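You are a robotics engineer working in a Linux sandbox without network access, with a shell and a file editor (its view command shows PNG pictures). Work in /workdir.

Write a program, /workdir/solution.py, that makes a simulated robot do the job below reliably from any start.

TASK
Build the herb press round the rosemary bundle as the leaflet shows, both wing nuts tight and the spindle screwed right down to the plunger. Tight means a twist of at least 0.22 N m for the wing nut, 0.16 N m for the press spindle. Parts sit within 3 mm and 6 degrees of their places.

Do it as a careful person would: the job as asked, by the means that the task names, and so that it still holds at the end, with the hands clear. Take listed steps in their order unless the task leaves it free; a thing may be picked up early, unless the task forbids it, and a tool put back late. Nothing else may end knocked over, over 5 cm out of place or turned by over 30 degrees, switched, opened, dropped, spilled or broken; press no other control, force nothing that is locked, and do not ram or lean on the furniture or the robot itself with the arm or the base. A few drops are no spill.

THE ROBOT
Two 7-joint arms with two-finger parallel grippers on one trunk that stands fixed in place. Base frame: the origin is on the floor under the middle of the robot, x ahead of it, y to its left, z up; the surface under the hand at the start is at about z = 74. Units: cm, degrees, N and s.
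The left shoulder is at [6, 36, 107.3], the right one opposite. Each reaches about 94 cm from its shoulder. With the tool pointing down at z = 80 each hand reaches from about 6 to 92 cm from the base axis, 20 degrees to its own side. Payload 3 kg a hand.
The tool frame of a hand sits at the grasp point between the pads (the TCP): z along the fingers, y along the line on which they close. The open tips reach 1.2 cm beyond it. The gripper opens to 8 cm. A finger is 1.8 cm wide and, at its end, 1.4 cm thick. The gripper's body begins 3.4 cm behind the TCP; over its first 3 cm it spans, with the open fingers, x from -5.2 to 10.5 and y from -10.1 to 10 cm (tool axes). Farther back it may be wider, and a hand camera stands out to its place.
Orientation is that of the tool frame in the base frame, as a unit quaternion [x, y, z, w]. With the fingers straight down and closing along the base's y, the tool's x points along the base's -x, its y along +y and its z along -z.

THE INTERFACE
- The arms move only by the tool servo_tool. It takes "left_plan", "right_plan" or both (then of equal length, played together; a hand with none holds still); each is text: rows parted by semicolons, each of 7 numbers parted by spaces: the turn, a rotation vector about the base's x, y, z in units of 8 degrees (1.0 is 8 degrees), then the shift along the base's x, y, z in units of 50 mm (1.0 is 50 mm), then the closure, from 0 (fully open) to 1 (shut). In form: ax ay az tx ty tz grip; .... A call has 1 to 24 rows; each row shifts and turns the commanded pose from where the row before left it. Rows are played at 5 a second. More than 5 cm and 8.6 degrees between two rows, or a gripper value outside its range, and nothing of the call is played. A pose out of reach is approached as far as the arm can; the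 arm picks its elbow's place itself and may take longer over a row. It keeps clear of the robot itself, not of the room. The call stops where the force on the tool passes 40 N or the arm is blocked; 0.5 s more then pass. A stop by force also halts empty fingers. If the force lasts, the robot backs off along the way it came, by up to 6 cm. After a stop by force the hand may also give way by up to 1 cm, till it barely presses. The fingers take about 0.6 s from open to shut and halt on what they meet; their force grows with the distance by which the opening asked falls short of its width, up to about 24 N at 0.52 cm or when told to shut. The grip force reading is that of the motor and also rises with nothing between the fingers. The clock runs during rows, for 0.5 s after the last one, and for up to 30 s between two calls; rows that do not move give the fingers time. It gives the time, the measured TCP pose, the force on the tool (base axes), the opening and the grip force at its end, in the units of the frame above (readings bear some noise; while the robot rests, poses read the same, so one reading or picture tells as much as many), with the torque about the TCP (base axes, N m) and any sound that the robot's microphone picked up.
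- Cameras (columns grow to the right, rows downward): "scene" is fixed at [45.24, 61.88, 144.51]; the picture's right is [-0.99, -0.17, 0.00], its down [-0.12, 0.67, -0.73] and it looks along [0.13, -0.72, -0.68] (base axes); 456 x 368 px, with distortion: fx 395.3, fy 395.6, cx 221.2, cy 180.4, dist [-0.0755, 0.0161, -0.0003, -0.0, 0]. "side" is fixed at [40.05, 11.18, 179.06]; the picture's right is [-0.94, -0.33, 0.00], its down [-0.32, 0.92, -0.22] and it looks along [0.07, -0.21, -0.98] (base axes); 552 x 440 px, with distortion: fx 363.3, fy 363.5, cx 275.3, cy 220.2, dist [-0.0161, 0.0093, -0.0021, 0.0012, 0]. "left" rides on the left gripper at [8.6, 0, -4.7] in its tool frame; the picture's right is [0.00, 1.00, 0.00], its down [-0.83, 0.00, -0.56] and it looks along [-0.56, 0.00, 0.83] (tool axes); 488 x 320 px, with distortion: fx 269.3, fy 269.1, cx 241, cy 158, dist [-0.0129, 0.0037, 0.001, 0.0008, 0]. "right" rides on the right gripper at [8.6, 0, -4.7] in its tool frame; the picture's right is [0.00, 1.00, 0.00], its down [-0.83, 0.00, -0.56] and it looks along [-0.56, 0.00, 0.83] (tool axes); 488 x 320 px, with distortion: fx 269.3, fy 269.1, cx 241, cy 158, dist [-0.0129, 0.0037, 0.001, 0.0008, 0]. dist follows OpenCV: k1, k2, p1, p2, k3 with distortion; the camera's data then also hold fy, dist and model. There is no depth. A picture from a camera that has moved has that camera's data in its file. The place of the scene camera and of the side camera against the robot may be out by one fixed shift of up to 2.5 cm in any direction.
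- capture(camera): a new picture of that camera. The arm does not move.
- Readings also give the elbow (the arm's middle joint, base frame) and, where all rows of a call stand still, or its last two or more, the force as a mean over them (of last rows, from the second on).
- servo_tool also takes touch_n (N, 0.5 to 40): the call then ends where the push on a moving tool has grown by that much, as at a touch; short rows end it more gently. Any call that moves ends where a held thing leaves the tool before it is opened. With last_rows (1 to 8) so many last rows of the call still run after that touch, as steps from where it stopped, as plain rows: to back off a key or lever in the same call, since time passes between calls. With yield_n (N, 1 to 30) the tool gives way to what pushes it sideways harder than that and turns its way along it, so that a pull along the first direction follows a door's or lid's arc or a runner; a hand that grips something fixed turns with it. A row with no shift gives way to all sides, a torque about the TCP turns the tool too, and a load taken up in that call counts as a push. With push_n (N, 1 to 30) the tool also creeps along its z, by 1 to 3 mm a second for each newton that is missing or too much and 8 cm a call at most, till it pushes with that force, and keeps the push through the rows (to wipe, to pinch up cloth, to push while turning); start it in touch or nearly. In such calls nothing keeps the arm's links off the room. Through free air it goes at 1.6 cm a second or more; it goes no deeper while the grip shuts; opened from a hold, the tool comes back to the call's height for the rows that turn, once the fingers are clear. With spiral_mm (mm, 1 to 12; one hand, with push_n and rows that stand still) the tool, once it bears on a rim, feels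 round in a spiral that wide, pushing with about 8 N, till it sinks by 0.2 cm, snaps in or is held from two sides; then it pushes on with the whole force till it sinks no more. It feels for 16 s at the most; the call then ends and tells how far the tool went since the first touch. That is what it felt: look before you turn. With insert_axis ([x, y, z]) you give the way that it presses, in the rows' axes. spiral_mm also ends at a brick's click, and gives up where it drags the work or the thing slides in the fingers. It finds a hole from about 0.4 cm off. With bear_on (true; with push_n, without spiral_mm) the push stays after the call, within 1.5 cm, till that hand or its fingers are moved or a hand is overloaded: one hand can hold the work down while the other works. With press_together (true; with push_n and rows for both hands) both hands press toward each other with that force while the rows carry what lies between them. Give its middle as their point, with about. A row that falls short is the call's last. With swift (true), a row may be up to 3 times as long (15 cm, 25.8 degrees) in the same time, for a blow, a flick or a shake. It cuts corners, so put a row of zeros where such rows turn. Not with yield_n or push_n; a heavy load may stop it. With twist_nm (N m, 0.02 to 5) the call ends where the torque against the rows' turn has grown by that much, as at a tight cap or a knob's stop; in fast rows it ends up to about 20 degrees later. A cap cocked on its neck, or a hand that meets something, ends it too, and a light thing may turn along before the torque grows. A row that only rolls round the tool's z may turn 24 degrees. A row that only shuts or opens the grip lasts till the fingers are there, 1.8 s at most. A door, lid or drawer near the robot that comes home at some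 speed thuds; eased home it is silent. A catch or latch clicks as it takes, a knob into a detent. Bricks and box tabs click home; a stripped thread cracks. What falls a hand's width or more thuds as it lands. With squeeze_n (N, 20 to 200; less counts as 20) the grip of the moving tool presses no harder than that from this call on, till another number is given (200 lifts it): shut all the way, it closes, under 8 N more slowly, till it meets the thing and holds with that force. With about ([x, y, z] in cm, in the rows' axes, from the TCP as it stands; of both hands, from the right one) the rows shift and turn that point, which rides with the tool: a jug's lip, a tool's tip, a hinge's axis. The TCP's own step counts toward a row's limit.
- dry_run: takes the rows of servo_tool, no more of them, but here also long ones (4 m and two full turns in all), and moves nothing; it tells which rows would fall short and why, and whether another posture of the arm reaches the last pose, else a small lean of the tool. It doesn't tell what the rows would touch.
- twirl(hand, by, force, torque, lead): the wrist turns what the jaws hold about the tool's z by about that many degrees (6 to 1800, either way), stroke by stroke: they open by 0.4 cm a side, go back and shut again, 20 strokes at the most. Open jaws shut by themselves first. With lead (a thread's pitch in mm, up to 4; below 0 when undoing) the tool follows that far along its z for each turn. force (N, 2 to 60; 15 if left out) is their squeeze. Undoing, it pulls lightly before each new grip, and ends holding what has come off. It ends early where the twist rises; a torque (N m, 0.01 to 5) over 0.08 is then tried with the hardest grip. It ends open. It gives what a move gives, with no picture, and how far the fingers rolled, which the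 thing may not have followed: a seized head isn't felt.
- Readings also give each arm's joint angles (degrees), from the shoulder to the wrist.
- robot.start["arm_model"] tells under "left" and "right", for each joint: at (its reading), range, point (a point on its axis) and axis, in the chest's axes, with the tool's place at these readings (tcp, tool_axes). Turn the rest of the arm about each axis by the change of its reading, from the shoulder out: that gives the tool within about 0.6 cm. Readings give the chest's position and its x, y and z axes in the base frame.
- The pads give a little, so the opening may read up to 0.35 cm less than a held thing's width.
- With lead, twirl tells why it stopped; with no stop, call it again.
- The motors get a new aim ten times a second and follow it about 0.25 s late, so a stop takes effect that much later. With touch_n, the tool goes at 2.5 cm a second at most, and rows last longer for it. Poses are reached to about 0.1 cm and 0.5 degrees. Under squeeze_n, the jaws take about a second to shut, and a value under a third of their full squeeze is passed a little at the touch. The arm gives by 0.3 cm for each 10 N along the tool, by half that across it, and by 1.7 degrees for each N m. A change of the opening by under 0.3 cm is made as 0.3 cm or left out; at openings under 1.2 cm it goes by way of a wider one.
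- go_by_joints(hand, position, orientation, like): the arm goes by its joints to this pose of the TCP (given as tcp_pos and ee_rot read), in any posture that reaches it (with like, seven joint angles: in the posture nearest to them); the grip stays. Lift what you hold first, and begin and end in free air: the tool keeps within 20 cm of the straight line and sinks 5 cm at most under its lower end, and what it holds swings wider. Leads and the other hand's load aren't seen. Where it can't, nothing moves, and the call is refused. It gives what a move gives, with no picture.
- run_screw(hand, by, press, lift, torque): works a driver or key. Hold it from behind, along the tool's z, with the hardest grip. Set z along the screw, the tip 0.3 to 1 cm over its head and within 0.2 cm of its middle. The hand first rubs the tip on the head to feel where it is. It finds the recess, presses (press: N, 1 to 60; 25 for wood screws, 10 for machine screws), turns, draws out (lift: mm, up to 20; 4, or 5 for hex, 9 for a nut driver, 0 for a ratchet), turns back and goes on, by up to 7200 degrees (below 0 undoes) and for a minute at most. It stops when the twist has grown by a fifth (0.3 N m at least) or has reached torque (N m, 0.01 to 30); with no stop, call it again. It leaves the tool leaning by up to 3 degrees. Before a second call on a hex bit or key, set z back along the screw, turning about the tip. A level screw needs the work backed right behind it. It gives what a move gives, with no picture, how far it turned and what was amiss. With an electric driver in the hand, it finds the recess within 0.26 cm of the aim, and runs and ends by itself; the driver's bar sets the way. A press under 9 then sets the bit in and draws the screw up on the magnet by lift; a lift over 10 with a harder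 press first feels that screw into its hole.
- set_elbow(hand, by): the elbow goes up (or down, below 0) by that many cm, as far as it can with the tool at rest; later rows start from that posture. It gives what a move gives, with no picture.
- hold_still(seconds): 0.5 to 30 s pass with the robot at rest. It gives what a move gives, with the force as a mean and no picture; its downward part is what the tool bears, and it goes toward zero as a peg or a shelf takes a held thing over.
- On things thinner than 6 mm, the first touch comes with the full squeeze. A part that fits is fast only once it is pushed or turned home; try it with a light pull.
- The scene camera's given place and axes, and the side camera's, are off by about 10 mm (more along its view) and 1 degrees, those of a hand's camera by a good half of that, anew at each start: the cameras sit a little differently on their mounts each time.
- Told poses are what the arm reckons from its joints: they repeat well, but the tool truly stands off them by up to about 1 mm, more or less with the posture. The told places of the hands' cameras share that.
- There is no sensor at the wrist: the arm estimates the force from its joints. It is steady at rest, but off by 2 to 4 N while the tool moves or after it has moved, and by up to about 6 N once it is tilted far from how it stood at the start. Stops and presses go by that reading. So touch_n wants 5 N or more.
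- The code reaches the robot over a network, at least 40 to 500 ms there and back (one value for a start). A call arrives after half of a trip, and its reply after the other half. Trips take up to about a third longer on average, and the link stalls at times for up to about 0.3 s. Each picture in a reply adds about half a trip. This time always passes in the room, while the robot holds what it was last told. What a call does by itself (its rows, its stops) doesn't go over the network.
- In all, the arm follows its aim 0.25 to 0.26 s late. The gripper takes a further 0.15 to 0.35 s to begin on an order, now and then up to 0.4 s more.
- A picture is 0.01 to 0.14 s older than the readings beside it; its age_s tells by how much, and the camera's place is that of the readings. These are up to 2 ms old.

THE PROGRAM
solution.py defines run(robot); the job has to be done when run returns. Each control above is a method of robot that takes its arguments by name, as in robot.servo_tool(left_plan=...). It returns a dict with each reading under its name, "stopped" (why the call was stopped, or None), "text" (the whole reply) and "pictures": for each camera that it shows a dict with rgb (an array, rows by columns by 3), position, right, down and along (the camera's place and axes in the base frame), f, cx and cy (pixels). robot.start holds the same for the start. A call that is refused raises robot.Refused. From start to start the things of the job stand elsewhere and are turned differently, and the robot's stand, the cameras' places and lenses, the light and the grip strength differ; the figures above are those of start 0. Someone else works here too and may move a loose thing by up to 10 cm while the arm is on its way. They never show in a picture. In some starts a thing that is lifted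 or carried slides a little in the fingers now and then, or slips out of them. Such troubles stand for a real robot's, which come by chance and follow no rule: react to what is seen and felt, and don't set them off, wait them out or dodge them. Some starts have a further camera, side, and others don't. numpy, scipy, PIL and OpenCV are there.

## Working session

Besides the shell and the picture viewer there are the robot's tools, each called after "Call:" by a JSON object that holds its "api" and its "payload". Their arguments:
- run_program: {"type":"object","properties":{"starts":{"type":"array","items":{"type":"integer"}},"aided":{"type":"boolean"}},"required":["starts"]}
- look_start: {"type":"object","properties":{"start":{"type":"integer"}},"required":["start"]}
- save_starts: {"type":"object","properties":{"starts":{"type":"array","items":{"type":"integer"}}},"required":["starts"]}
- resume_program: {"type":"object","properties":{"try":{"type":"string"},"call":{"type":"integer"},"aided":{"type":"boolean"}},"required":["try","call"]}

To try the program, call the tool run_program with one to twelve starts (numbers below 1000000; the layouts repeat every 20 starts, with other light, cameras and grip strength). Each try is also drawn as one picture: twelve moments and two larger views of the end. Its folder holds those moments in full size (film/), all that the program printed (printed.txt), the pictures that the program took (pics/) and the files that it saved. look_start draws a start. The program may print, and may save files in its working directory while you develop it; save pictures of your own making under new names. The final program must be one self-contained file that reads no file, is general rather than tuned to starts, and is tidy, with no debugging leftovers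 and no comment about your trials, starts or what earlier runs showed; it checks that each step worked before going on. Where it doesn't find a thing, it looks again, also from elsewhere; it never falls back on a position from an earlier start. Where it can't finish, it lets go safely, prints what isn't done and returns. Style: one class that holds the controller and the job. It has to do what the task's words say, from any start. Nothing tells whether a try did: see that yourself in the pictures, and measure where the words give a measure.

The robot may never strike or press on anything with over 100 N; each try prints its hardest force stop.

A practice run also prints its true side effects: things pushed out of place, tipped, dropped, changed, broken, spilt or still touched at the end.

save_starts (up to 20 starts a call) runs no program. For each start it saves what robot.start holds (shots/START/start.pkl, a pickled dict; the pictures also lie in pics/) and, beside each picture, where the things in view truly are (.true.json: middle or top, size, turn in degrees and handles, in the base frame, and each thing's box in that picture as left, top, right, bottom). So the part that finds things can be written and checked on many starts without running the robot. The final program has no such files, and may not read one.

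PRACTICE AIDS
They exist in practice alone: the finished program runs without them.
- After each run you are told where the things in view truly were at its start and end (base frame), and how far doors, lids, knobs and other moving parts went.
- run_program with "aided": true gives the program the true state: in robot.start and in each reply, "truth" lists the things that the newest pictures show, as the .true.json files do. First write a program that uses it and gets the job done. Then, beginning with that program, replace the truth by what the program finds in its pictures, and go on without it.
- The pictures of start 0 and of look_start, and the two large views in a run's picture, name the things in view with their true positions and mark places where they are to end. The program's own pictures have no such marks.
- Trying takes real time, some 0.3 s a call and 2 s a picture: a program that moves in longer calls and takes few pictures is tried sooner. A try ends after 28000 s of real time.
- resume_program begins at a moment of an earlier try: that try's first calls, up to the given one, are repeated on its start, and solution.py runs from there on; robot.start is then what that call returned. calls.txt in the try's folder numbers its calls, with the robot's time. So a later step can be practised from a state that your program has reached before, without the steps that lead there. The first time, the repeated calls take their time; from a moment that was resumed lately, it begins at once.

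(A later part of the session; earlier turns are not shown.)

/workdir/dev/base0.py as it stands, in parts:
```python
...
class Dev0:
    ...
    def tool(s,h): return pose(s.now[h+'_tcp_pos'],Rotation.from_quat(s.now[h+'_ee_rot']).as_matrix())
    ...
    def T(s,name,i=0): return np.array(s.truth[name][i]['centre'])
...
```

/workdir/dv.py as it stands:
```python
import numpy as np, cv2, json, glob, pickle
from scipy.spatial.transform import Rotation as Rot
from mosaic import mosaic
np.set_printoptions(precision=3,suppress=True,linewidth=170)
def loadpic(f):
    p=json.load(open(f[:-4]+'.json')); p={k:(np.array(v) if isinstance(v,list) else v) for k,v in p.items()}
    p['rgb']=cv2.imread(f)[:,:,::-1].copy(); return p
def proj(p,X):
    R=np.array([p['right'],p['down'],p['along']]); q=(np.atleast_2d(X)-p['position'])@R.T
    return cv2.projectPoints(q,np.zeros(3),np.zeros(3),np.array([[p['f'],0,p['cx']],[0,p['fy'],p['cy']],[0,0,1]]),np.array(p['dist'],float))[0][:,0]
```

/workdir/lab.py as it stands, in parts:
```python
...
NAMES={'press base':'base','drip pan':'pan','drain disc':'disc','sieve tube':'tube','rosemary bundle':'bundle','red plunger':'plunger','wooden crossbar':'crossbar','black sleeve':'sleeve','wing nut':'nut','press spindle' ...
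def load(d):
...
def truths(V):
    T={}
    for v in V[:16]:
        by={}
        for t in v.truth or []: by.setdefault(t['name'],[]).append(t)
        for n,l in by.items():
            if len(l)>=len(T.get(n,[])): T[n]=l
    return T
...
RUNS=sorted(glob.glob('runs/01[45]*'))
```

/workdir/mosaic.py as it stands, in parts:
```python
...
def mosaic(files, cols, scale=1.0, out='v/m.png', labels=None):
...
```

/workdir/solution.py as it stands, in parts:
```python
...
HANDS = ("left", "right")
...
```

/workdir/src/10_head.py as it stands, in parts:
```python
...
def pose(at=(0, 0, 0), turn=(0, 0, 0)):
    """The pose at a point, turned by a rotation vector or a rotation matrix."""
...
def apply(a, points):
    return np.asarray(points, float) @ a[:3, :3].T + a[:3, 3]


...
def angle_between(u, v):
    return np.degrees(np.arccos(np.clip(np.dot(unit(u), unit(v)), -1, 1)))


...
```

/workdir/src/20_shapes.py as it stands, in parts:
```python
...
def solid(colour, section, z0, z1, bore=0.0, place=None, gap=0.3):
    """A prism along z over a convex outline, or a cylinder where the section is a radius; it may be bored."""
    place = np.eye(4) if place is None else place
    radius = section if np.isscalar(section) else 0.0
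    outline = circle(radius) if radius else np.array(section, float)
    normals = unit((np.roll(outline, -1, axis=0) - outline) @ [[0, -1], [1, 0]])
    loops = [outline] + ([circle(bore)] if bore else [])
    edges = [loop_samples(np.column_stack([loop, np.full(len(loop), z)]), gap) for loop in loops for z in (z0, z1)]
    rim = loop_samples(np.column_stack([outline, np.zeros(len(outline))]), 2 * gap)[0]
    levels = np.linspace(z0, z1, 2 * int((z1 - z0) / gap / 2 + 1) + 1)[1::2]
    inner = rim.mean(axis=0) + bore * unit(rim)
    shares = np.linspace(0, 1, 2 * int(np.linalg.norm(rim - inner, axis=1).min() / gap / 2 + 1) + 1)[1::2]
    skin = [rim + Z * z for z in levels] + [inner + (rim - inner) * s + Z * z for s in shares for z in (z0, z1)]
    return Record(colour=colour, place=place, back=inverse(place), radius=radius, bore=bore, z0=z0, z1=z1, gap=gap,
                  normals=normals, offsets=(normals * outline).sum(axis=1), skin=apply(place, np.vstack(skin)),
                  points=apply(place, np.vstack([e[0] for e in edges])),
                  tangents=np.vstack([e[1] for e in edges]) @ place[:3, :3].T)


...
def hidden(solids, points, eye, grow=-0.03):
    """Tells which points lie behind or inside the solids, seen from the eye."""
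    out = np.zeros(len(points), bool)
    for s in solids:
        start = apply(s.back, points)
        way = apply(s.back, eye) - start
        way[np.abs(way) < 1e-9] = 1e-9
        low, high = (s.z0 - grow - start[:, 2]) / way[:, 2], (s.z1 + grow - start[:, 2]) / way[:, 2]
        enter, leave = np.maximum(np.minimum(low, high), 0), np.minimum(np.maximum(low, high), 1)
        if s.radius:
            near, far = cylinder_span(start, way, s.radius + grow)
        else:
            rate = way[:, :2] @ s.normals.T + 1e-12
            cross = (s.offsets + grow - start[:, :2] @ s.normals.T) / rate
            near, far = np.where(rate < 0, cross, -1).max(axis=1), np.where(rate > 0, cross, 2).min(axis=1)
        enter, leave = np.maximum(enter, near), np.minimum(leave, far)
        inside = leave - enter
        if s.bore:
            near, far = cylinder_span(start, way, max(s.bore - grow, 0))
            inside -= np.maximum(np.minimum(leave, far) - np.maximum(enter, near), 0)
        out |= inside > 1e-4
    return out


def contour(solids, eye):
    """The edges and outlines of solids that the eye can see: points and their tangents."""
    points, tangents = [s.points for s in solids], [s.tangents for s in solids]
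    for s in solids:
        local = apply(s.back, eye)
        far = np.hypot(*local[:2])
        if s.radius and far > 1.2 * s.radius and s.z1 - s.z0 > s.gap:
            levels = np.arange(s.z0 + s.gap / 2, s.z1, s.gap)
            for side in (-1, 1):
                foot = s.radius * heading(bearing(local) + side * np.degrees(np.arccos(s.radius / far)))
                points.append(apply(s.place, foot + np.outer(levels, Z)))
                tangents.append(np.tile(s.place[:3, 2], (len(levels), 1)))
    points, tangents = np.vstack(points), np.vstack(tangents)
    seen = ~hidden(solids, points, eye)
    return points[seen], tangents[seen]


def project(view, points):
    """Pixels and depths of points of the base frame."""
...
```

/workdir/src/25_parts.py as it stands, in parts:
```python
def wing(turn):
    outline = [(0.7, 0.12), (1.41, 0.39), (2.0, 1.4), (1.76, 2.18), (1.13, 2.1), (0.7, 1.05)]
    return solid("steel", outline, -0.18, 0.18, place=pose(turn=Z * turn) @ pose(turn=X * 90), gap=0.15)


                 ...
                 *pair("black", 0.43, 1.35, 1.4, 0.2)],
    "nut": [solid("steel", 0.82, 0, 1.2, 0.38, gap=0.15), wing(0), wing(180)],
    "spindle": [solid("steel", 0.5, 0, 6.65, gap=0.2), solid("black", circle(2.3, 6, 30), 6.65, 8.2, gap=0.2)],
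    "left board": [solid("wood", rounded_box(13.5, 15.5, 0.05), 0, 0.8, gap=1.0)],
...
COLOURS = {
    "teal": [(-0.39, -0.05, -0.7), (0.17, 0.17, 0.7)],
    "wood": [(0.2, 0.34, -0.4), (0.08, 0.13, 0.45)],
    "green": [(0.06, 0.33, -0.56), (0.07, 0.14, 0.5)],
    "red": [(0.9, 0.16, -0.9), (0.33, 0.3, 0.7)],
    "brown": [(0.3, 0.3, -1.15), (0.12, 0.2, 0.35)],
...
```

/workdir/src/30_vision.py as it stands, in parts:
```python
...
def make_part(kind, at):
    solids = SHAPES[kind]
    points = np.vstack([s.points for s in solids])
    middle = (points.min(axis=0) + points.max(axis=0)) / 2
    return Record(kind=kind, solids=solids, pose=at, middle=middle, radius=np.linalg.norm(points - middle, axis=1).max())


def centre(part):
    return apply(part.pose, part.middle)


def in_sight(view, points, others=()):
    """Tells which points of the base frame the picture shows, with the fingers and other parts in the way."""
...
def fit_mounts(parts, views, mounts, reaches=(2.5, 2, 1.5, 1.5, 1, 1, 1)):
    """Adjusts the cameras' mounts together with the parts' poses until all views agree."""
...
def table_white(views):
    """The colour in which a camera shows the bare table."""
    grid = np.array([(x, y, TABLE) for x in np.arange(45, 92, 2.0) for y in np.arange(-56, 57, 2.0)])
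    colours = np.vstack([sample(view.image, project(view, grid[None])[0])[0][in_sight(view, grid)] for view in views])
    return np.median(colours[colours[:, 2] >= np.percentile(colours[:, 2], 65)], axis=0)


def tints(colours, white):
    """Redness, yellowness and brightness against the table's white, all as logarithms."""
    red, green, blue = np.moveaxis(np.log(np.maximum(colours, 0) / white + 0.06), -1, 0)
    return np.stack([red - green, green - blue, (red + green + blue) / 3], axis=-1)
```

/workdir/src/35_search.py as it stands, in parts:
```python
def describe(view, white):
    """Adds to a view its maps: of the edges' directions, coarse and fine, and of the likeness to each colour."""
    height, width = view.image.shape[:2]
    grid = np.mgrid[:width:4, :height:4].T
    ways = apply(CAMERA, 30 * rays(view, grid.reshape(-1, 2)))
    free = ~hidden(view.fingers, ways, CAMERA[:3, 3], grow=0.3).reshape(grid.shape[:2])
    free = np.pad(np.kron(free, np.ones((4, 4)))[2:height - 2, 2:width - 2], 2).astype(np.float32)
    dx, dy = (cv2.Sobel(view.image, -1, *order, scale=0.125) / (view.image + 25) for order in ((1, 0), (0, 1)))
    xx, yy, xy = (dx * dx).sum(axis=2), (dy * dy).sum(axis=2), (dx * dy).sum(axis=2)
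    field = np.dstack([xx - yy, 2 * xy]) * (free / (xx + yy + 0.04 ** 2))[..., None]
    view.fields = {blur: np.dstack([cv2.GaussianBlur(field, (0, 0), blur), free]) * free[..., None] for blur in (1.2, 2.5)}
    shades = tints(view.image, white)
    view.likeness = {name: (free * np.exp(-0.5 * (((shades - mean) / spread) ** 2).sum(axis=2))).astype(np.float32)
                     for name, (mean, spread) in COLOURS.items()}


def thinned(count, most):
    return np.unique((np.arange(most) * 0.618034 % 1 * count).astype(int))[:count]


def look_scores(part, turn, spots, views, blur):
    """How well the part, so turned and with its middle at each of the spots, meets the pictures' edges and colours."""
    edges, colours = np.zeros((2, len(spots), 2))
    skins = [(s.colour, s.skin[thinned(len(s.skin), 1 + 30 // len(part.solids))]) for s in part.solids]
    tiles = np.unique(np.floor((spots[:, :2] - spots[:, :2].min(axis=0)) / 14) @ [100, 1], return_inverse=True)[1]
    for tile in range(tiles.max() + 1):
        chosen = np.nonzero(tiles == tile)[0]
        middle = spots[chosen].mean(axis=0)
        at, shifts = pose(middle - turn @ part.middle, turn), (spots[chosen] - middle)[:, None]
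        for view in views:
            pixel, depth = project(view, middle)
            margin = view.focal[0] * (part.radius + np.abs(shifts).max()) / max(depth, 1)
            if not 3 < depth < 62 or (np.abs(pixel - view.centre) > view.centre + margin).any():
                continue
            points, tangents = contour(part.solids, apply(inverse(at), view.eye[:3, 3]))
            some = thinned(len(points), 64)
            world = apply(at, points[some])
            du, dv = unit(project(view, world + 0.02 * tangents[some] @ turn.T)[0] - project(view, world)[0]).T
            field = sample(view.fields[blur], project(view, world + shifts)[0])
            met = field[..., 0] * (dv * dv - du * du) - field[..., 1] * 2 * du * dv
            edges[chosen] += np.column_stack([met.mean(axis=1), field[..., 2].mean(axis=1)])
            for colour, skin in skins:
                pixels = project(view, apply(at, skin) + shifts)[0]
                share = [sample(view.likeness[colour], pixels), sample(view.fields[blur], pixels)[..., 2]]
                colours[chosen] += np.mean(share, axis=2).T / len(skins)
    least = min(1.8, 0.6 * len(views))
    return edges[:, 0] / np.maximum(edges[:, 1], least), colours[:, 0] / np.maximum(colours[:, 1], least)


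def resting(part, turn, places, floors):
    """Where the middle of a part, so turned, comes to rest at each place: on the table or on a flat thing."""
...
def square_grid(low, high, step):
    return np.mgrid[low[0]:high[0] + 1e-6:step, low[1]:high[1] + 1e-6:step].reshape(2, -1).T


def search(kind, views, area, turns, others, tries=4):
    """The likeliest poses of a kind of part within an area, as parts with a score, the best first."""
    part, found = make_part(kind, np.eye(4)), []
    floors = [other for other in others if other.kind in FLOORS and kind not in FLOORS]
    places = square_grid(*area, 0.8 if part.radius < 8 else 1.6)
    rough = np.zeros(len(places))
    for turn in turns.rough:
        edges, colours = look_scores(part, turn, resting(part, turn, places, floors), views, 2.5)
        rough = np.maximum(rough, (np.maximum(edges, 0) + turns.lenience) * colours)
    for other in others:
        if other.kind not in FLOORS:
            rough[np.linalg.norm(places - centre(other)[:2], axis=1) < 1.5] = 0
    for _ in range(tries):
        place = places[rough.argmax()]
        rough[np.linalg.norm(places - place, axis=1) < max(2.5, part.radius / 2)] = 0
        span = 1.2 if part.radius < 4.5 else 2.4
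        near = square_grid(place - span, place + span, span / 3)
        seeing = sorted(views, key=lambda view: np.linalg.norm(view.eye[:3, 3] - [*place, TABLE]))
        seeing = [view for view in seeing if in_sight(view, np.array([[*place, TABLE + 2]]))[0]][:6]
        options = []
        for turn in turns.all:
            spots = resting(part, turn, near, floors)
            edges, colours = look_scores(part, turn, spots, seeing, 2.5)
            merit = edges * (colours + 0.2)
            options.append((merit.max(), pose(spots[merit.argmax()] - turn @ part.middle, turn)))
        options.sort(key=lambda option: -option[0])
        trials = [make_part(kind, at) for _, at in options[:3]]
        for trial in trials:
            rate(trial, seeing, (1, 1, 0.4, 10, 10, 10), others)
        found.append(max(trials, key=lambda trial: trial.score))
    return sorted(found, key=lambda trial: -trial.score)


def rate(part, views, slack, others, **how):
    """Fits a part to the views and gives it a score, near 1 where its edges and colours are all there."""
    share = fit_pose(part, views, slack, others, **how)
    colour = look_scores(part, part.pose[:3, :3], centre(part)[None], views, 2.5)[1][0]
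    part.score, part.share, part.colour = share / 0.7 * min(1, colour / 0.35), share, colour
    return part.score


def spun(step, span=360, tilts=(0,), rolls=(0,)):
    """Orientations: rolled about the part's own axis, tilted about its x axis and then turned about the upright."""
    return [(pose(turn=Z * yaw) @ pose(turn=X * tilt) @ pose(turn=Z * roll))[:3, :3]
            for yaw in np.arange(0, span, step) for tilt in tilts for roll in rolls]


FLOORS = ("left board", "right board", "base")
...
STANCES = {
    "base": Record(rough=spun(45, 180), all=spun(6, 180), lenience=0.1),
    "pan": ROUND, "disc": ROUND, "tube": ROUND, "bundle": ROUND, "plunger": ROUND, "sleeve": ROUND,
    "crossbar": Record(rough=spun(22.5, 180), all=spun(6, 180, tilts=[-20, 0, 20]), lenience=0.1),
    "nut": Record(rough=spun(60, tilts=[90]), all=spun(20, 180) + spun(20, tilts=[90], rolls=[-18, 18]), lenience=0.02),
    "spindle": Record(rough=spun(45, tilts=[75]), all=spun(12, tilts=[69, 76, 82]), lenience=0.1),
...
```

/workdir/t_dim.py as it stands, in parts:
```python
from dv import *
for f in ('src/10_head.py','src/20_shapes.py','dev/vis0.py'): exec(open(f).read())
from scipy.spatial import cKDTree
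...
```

View /workdir/v/a.png

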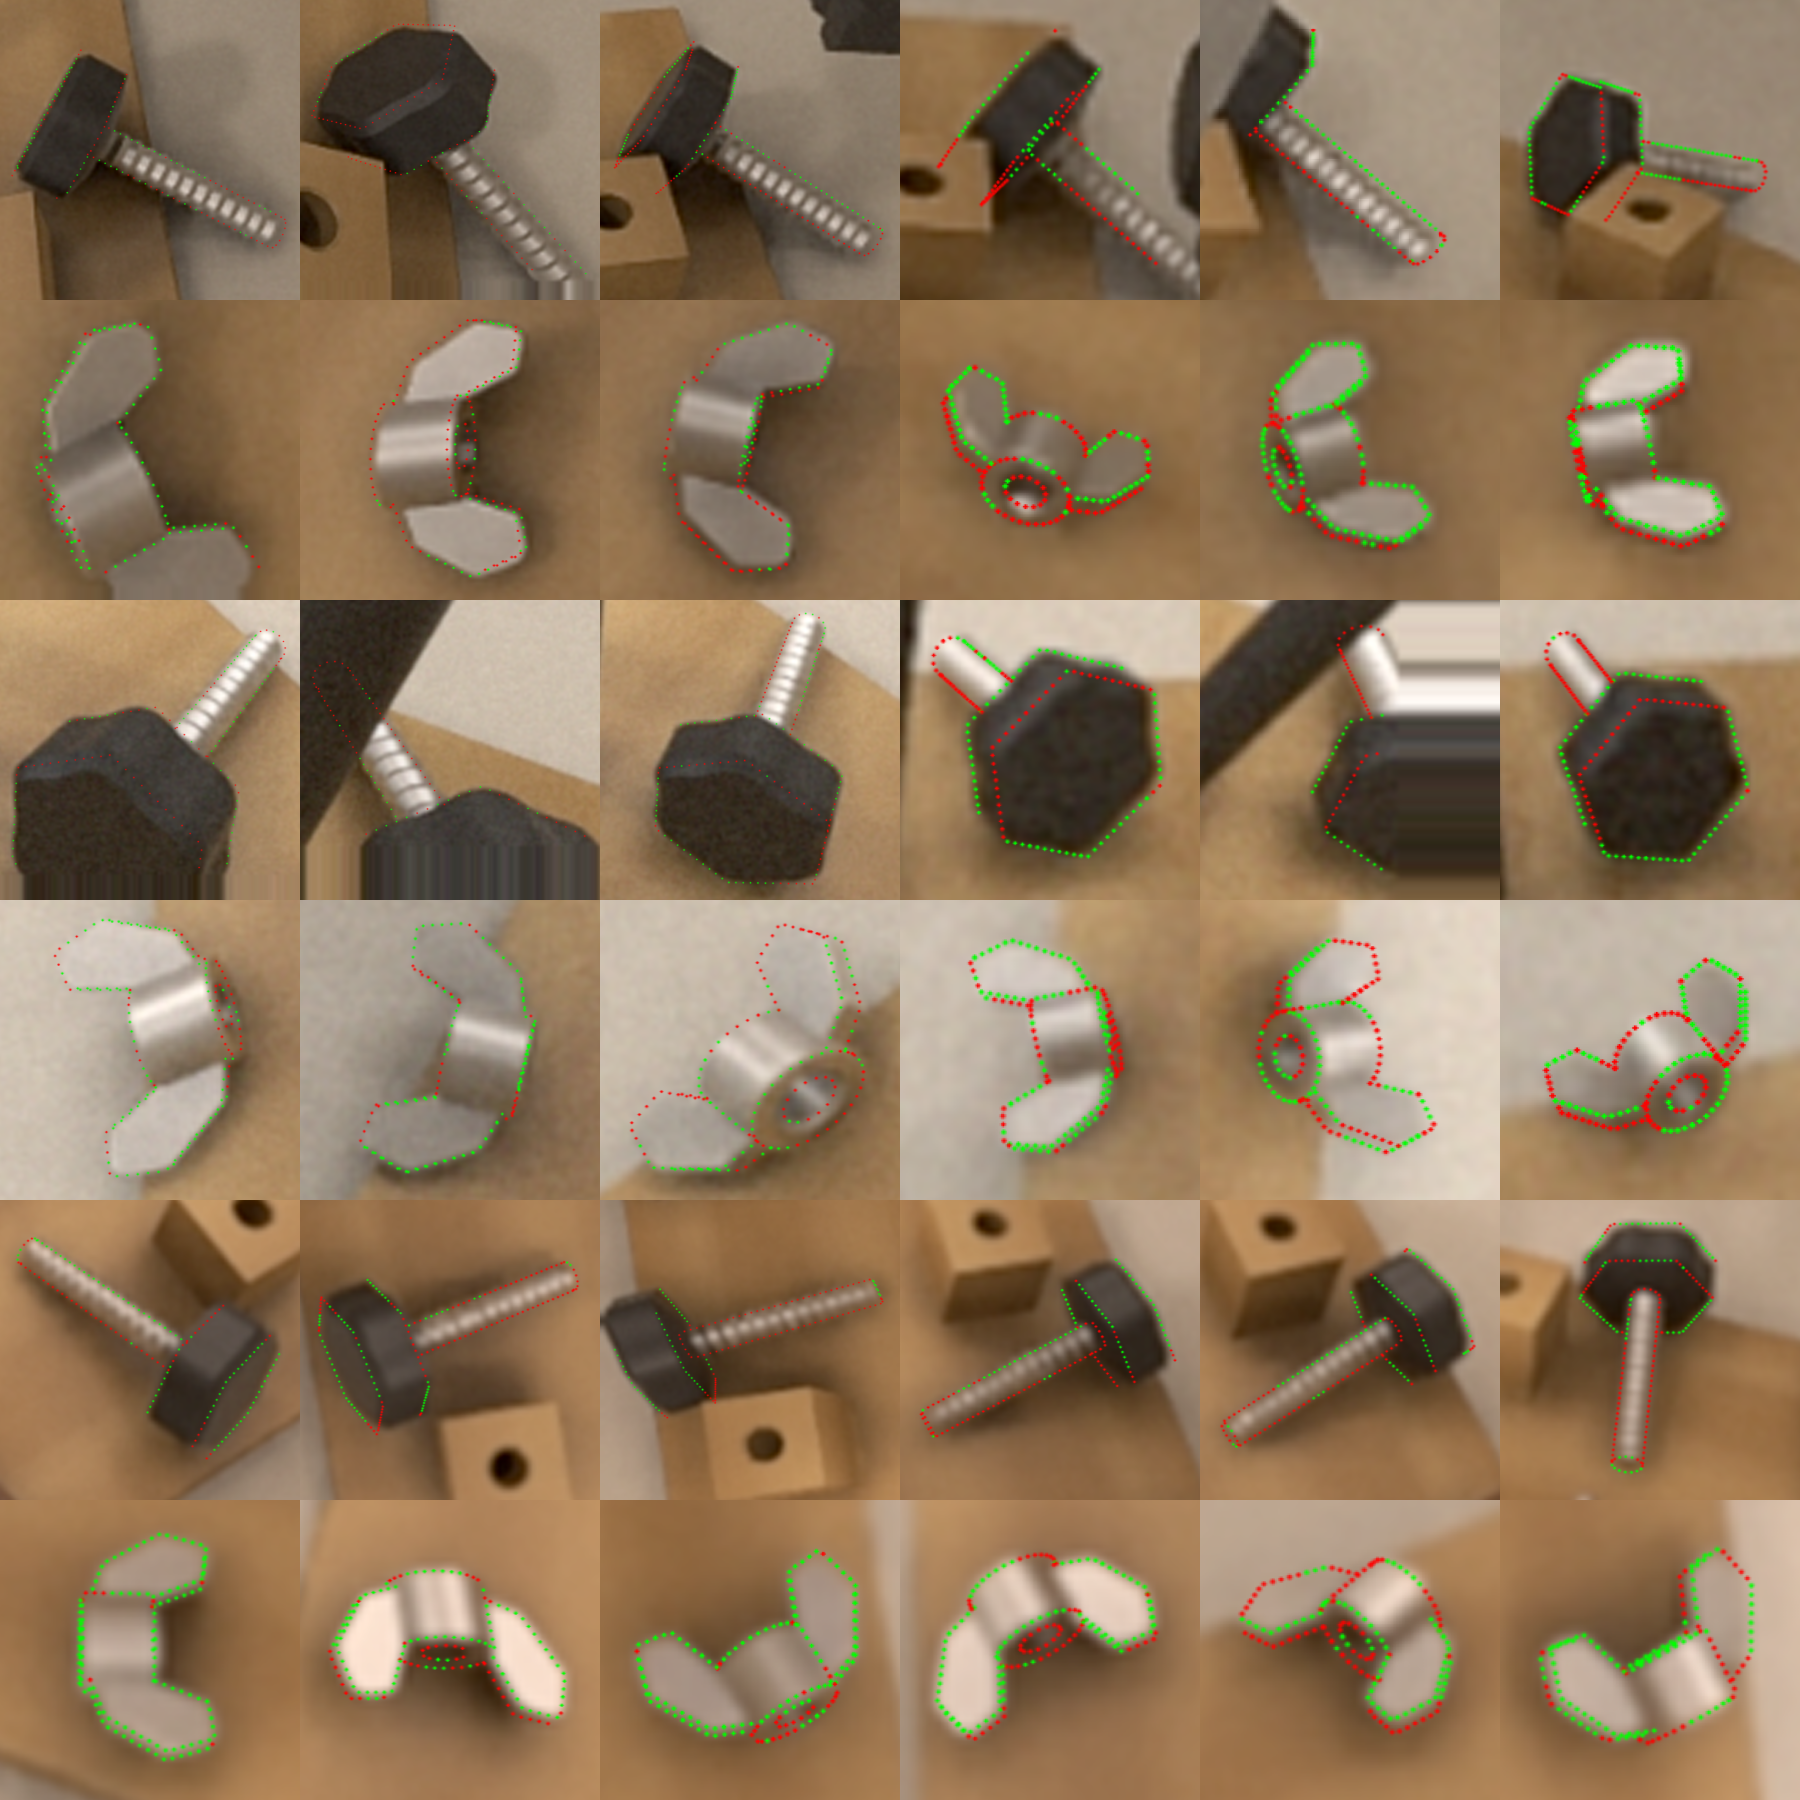

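```bash
cd /workdir && python - <<'E'
s=open('src/20_shapes.py').read()
s=s.replace('''                  normals=normals, offsets=''','''                  outline=outline, normals=normals, offsets=''')
old=s[s.index('    for s in solids:\n        local = apply(s.back, eye)'):s.index('    points, tangents = np.vstack(points), np.vstack(tangents)')]
new='''    for s in solids:
        if s.z1 - s.z0 > 2.5 * s.gap:
            levels = np.arange(s.z0 + s.gap / 2, s.z1, s.gap)
            facing = s.normals @ apply(s.back, eye)[:2] > s.offsets
            for foot in s.outline[facing != np.roll(facing, 1)]:
                points.append(apply(s.place, [*foot, 0] + np.outer(levels, Z)))
                tangents.append(np.tile(s.place[:3, 2], (len(levels), 1)))
'''
s=s.replace(old,new)
open('src/20_shapes.py','w').write(s)
s=open('src/25_parts.py').read()
s=s.replace('solid("steel", outline, -0.18','solid("glinting", outline, -0.18').replace('"nut": [solid("steel"','"nut": [solid("glinting"').replace('solid("steel", 0.5, 0, 6.65','solid("steel", 0.46, 0, 6.65')
open('src/25_parts.py','w').write(s)
s=open('src/35_search.py').read()
old=s[s.index('    field = np.dstack([xx - yy'):s.index('def thinned')]
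new='''    field = np.dstack([xx - yy, 2 * xy, xx + yy]) * (free / (xx + yy + 0.04 ** 2))[..., None]
    view.field = np.dstack([cv2.GaussianBlur(field[..., :2], (0, 0), 2.5), np.ones_like(free)]) * free[..., None]
    shades, wide = tints(view.image, white), cv2.GaussianBlur(field, (0, 0), 4)
    view.likeness = {name: (free * np.exp(-0.5 * (((shades - mean) / spread) ** 2).sum(axis=2))).astype(np.float32)
                     for name, (mean, spread) in COLOURS.items()}
    busy = np.minimum((wide[..., 2] - np.hypot(wide[..., 0], wide[..., 1])) / 0.2, 1)
    view.likeness["glinting"] = busy * (0.3 * free + 0.7 * view.likeness["steel"])


'''
s=s.replace(old,new).replace('view.fields[blur]','view.field').replace(', views, blur)',', views)').replace(', views, 2.5)',', views)').replace(', seeing, 2.5)',', seeing)')
s=s.replace("Adds to a view its maps: of the edges' directions, coarse and fine, and of the likeness to each colour.","Adds to a view its maps: of the edges' directions and of the likeness to each colour.")
s=s[:s.index('    "nut": Record(')]+'''    "nut": Record(rough=spun(90, tilts=[90]), all=spun(20, 180) + spun(20, tilts=[90], rolls=[-18, 0, 18]), lenience=0.3),
    "spindle": Record(rough=spun(45, tilts=[75]), all=spun(12, tilts=[70, 79], rolls=[-20, 0, 20]), lenience=0.1),
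    "left board": Record(rough=spun(8, 180), all=spun(3, 180), lenience=0.02),
    "right board": Record(rough=spun(8, 180), all=spun(3, 360), lenience=0.02),
}
'''
open('src/35_search.py','w').write(s)
E
export OMP_NUM_THREADS=1 OPENBLAS_NUM_THREADS=1; (python t6.py 0 2 > v/o1.txt & python t6.py 1 2 > v/o2.txt; wait); cat v/o1.txt v/o2.txt
```

```text
start10
  BAD tube         0.9s 0.97 (0.68,0.56) e0.30 t0 | 0.23 (0.16,0.77) e29.49 t11 | 0.19 (0.14,0.81) e4.67 t13
  BAD spindle      5.2s 0.91 (0.63,0.53) e0.34 t2 | 0.27 (0.20,0.33) e24.48 t10 | 0.20 (0.14,0.45) e21.80 t7
      nut          3.0s 0.94 (0.66,0.79) e0.25 t3 | 0.92 (0.64,0.78) e0.22 t1 | 0.56 (0.39,0.66) e9.95 t79 | 0.32 (0.22,0.48) e22.60 t9
start46
  BAD spindle      6.3s 0.41 (0.29,0.56) e5.69 t11 | 0.28 (0.19,0.46) e25.69 t2 | 0.19 (0.13,0.53) e18.84 t4
start20
start27
  BAD nut          3.6s 1.07 (0.75,0.75) e0.37 t3 | 0.53 (0.37,0.76) e20.12 t81 | 0.43 (0.30,0.82) e0.88 t9 | 0.24 (0.17,0.63) e2.84 t1
start30
  BAD bundle       0.9s 0.69 (0.48,0.70) e0.30 t1 | 0.21 (0.15,0.36) e2.98 t14 | 0.12 (0.22,0.14) e17.08 t20
      nut          3.2s 0.93 (0.65,0.82) e0.20 t3 | 0.90 (0.63,0.81) e0.20 t3 | 0.57 (0.40,0.66) e8.32 t79 | 0.49 (0.34,0.39) e22.48 t8
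start32
  BAD left board   3.3s 0.51 (0.36,0.74) e6.45 t0
  BAD plunger      0.8s 0.31 (0.22,0.48) e1.32 t21 | 0.06 (0.45,0.03) e9.45 t23 | 0.03 (0.07,0.10) e4.53 t7
  BAD spindle      4.0s 0.84 (0.59,0.65) e0.42 t0 | 0.31 (0.22,0.37) e22.60 t0 | 0.20 (0.14,0.51) e9.38 t2
  BAD nut          2.3s 0.54 (0.38,0.89) e13.78 t4 | 0.38 (0.27,0.52) e15.69 t81 | 0.31 (0.22,0.85) e11.95 t10 | 0.30 (0.21,0.71) e13.81 t2
start36
  BAD bundle       0.7s 0.73 (0.51,0.71) e0.31 t1 | 0.14 (0.14,0.26) e4.33 t15 | 0.12 (0.17,0.17) e20.72 t13
start39
      right board  5.3s 0.52 (0.36,0.70) e0.08 t0
  BAD nut          3.0s 0.81 (0.57,0.78) e0.02 t0 | 0.59 (0.41,0.56) e13.52 t21 | 0.42 (0.29,0.88) e0.96 t23 | 0.31 (0.22,0.72) e13.49 t7
start23
  BAD right board  6.0s 0.61 (0.48,0.31) e0.32 t0
  BAD nut          3.4s 0.90 (0.63,0.78) e0.12 t0 | 0.73 (0.51,0.84) e0.17 t10 | 0.40 (0.28,0.58) e13.85 t74 | 0.34 (0.24,0.65) e18.66 t9
start78
      nut          3.3s 0.99 (0.69,0.79) e0.07 t2 | 0.94 (0.66,0.83) e0.04 t0 | 0.71 (0.50,0.51) e18.25 t12 | 0.34 (0.24,0.65) e3.04 t9
start24
      right board  5.8s 0.59 (0.41,0.78) e0.09 t0
start29
start31
  BAD spindle      3.5s 0.38 (0.27,0.50) e29.13 t8 | 0.29 (0.20,0.49) e28.55 t4 | 0.28 (0.20,0.63) e29.63 t2
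  BAD nut          3.1s 0.93 (0.65,0.78) e0.12 t0 | 0.91 (0.64,0.43) e14.39 t1 | 0.86 (0.60,0.74) e0.14 t1 | 0.47 (0.33,0.68) e9.66 t82
start35
      right board  5.8s 0.56 (0.40,0.80) e0.07 t1
start38
      nut          2.8s 0.96 (0.67,0.80) e0.03 t1 | 0.88 (0.62,0.84) e0.06 t2 | 0.63 (0.44,0.58) e18.06 t17 | 0.32 (0.22,0.79) e2.57 t76
start43
  BAD right board  5.2s 0.60 (0.42,0.64) e0.31 t1
  BAD spindle      5.2s 0.88 (0.62,0.54) e0.38 t6 | 0.36 (0.25,0.39) e21.81 t4 | 0.27 (0.19,0.51) e22.45 t5
```

```bash
cd /workdir && python - <<'E'
s=open('src/35_search.py').read()
s=s.replace('''    view.field = np.dstack([cv2.GaussianBlur(field[..., :2], (0, 0), 2.5), np.ones_like(free)]) * free[..., None]
''','''    view.fields = [np.dstack([cv2.GaussianBlur(field[..., :2], (0, 0), blur), np.ones_like(free)]) * free[..., None] for blur in (2.5, 7)]
''')
s=s.replace('''def thinned''','''def without(view, parts):
    """A copy of a view in whose maps the known parts are blanked out."""
    free = np.ones(view.image.shape[:2], np.float32)
    for part in parts:
        for s in part.solids:
            pixels, depth = project(view, apply(part.pose, s.points))
            if depth.min() > 3:
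                cv2.fillConvexPoly(free, cv2.convexHull(pixels.round().astype(np.int32)), 0)
    free = cv2.erode(free, np.ones((5, 5)))
    return Record(**{**vars(view), "fields": [field * free[..., None] for field in view.fields],
                     "likeness": {name: likeness * free for name, likeness in view.likeness.items()}})


def thinned''')
s=s.replace('def look_scores(part, turn, spots, views):','def look_scores(part, turn, spots, views, coarse=False):').replace('view.field,','view.fields[coarse],')
old=s[s.index('def search('):s.index('def rate(')]
new='''def search(kind, views, area, turns, others, tries=4):
    """The likeliest poses of a kind of part within an area, as parts with a score, the best first."""
    part, found = make_part(kind, np.eye(4)), []
    floors = [other for other in others if other.kind in FLOORS and kind not in FLOORS]
    views = [without(view, [other for other in others if other.kind not in FLOORS]) for view in views]
    large = part.radius > 8
    places = square_grid(*area, 1.5 if large else 0.8)
    rough = np.zeros(len(places))
    for turn in turns.rough:
        edges, colours = look_scores(part, turn, resting(part, turn, places, floors), views, large)
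        rough = np.maximum(rough, (np.maximum(edges, 0) + turns.lenience) * colours)
    for _ in range(tries):
        place = places[rough.argmax()]
        rough[np.linalg.norm(places - place, axis=1) < 2.5] = 0
        near = square_grid(place - 2.4, place + 2.4, 0.6) if part.radius > 4 else square_grid(place - 1.2, place + 1.2, 0.4)
        seeing = sorted(views, key=lambda view: np.linalg.norm(view.eye[:3, 3] - [*place, TABLE]))
        seeing = [view for view in seeing if in_sight(view, np.array([[*place, TABLE + 2]]))[0]][:6]
        options = []
        for turn in turns.all:
            spots = resting(part, turn, near, floors)
            edges, colours = look_scores(part, turn, spots, seeing)
            merit = edges * (colours + 0.2)
            options.append((merit.max(), pose(spots[merit.argmax()] - turn @ part.middle, turn)))
        options.sort(key=lambda option: -option[0])
        trials = [make_part(kind, at) for _, at in options[:3]]
        for trial in trials:
            rate(trial, seeing, (1, 1, 0.4, 10, 10, 10), others)
        found.append(max(trials, key=lambda trial: trial.score))
        if found[-1].score > 0.8:
            break
    return sorted(found, key=lambda trial: -trial.score)


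'''
s=s.replace(old,new)
s=s.replace('"spindle": Record(rough=spun(45, tilts=[75])','"spindle": Record(rough=spun(30, tilts=[75])')
s=s.replace('rough=spun(45, 180), all=spun(6, 180)','rough=spun(20, 180), all=spun(6, 180)').replace('rough=spun(22.5, 180)','rough=spun(15, 180)')
open('src/35_search.py','w').write(s)
E
cat > t6.py <<'E'
from lab import *
cal=pickle.load(open('v/cal.pkl','rb'))
AREA={'left':((45,8),(84,48)),'right':((45,-52),(84,-12)),'mid':((48,-22),(88,18))}
ONLY=sys.argv[3].split(',') if len(sys.argv)>3 else None
for d in RUNS[int(sys.argv[1])::int(sys.argv[2])]:
    V=load(d); M=cal[d][0]; T=truths(V); S=[v for v in V if v.tag.startswith('s')]
    for v in V: v.eye=v.tool@M[v.hand]
    t00=time.time()
    for h in HANDS:
        w=table_white([v for v in S if v.hand==h])
        for v in S:
            if v.hand==h: describe(v,w)
    parts=[]; out=''; A=dict(AREA)
    for k,a in [('base','mid'),('left board','left'),('right board','right'),('pan','left'),('disc','left'),('bundle','left'),('plunger','left'),('tube','left'),('sleeve','right'),('sleeve','right'),('crossbar','right'),('spindle','right'),('nut','right'),('nut','right')]:
        if ONLY and k not in ONLY and 'board' not in k: continue
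        t0=time.time(); f=search(k,S,A[a],STANCES[k],parts,tries=2 if 'board' in k else 5); parts+=f[:1]
        if 'board' in k: c=centre(f[0])[:2]; A[a]=(c-[19,18],c+[19,18])
        if k in('right board','crossbar'): fit_mounts(parts,S,M)
        tt=[t for nm,l in T.items() for t in l if NAMES.get(nm)==k or (nm=='parts board' and 'board' in k)]
        e=[min((np.linalg.norm((centre(p)-t['centre'])[:2 if 'board' in k else 3]),abs(angle_between(p.pose[:3,2],Z)-t['tilt'])) for t in tt) for p in f]
        bad=any(x[0]>0.35 or x[1]>6 for x in e[:1]); weak=f[0].score<0.6 or any(p.score>0.45 and x[0]>2 for p,x in zip(f[1:],e[1:]))
        if bad or weak or ONLY and k in ONLY: out+=f"  {'BAD' if bad else '   '} {k:11s} {time.time()-t0:4.1f}s "+' | '.join(f'{p.score:.2f} ({p.share:.2f},{p.colour:.2f}) e{x[0]:.2f} t{x[1]:.0f}' for p,x in zip(f,e))+'\n'
    print(f'{d[9:]} {time.time()-t00:.0f}s\n'+out,end='',flush=True)
E
export OMP_NUM_THREADS=1 OPENBLAS_NUM_THREADS=1; (python t6.py 0 2 > v/o1.txt & python t6.py 1 2 > v/o2.txt; wait); cat v/o1.txt v/o2.txt
```

```text
Traceback (most recent call last):
  File "/workdir/t6.py", line 16, in <module>
    t0=time.time(); f=search(k,S,A[a],STANCES[k],parts,tries=2 if 'board' in k else 5); parts+=f[:1]
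                      ~~~~~~^^^^^^^^^^^^^^^^^^^^^^^^^^^^^^^^^^^^^^^^^^^^^^^^^^^^^^^^^^
  File "src/35_search.py", line 93, in search
    edges, colours = look_scores(part, turn, resting(part, turn, places, floors), views, large)
                     ~~~~~~~~~~~^^^^^^^^^^^^^^^^^^^^^^^^^^^^^^^^^^^^^^^^^^^^^^^^^^^^^^^^^^^^^^^
  File "src/35_search.py", line 56, in look_scores
    field = sample(view.fields[coarse], project(view, world + shifts)[0])
                   ~~~~~~~~~~~^^^^^^^^
TypeError: list indices must be integers or slices, not numpy.bool
Traceback (most recent call last):
  File "/workdir/t6.py", line 16, in <module>
    t0=time.time(); f=search(k,S,A[a],STANCES[k],parts,tries=2 if 'board' in k else 5); parts+=f[:1]
                      ~~~~~~^^^^^^^^^^^^^^^^^^^^^^^^^^^^^^^^^^^^^^^^^^^^^^^^^^^^^^^^^^
  File "src/35_search.py", line 93, in search
    edges, colours = look_scores(part, turn, resting(part, turn, places, floors), views, large)
                     ~~~~~~~~~~~^^^^^^^^^^^^^^^^^^^^^^^^^^^^^^^^^^^^^^^^^^^^^^^^^^^^^^^^^^^^^^^
  File "src/35_search.py", line 56, in look_scores
    field = sample(view.fields[coarse], project(view, world + shifts)[0])
                   ~~~~~~~~~~~^^^^^^^^
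TypeError: list indices must be integers or slices, not numpy.bool
```

```bash
cd /workdir && sed -i 's/view.fields\[coarse\]/view.fields[1 if coarse else 0]/; s/sample(view.fields\[1 if coarse else 0\], pixels)/sample(view.fields[0], pixels)/' src/35_search.py
export OMP_NUM_THREADS=1 OPENBLAS_NUM_THREADS=1; (python t6.py 0 2 > v/o1.txt & python t6.py 1 2 > v/o2.txt; wait); cat v/o1.txt v/o2.txt
```

```text
start10 27s
start46 29s
start20 26s
      right board  6.7s 0.68 (0.48,0.72) e0.04 t0 | 0.47 (0.33,0.76) e2.09 t0
start27 30s
      right board  6.8s 0.75 (0.52,0.77) e0.09 t0 | 0.52 (0.36,0.70) e5.39 t0
  BAD nut          1.8s 1.08 (0.76,0.75) e0.50 t4 | 0.69 (0.48,0.81) e0.20 t3
start30 26s
start32 28s
      left board   3.1s 0.77 (0.54,0.73) e0.06 t0 | 0.51 (0.36,0.79) e5.30 t0
start36 30s
start39 33s
      right board  6.7s 0.52 (0.37,0.70) e0.05 t0 | 0.37 (0.26,0.80) e5.78 t1
  BAD nut          3.6s 0.42 (0.29,0.88) e0.95 t23 | 0.38 (0.26,0.54) e14.94 t9 | 0.37 (0.26,0.75) e11.62 t81 | 0.34 (0.24,0.44) e7.40 t25 | 0.23 (0.28,0.20) e9.43 t29
  BAD nut          3.7s 0.65 (0.45,0.82) e0.20 t11 | 0.38 (0.26,0.54) e14.94 t9 | 0.37 (0.26,0.75) e11.62 t81 | 0.34 (0.24,0.44) e7.40 t25 | 0.23 (0.28,0.20) e9.43 t29
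start23 35s
start78 28s
start24 33s
      right board  6.4s 0.59 (0.41,0.78) e0.04 t0 | 0.54 (0.38,0.77) e0.30 t0
start29 33s
start31 32s
      right board  6.6s 0.77 (0.54,0.76) e0.01 t0 | 0.49 (0.34,0.70) e6.72 t1
  BAD spindle      8.0s 0.38 (0.26,0.87) e16.55 t4 | 0.30 (0.21,0.65) e25.53 t0 | 0.23 (0.16,0.58) e16.57 t3 | 0.20 (0.14,0.70) e26.50 t0 | 0.19 (0.14,0.77) e27.83 t5
start35 34s
      right board  6.9s 0.59 (0.41,0.80) e0.06 t0 | 0.59 (0.41,0.80) e0.10 t0
start38 26s
start43 35s
  BAD sleeve       0.4s 0.86 (0.60,0.37) e0.40 t5
  BAD nut          3.4s 0.74 (0.51,0.85) e0.14 t9 | 0.44 (0.31,0.52) e18.10 t5 | 0.42 (0.29,0.84) e18.56 t6 | 0.42 (0.29,0.59) e17.41 t3 | 0.34 (0.23,0.60) e19.20 t2
```

```bash
cd /workdir && python - <<'E'
from lab import *
ims=[]
for d in ('runs/015_start39','runs/015_start31'):
    V=load(d); ims+=[(255*(v.rgb[::-1,::-1,::-1]/255.)**.8).astype(np.uint8) for v in V[:16] if v.hand=='right']
    print([(t['name'],t['centre'],t['yaw'],t['tilt']) for n in ('wing nut','press spindle') for t in truths(V)[n]])
mosaic(ims,4,0.95,'v/a.png',['']*16)
E
```

```text
[('wing nut', [62.0, -6.4, 74.8], -145.0, 123), ('wing nut', [60.1, -22.8, 75.6], -2.0, 90), ('press spindle', [64.5, -34.7, 75.9], -25.0, 82)]
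[('wing nut', [53.6, -23.5, 75.6], 167.0, 90), ('wing nut', [59.4, -30.7, 75.6], 148.0, 90), ('press spindle', [69.7, -35.3, 76.4], 118.0, 75)]
```

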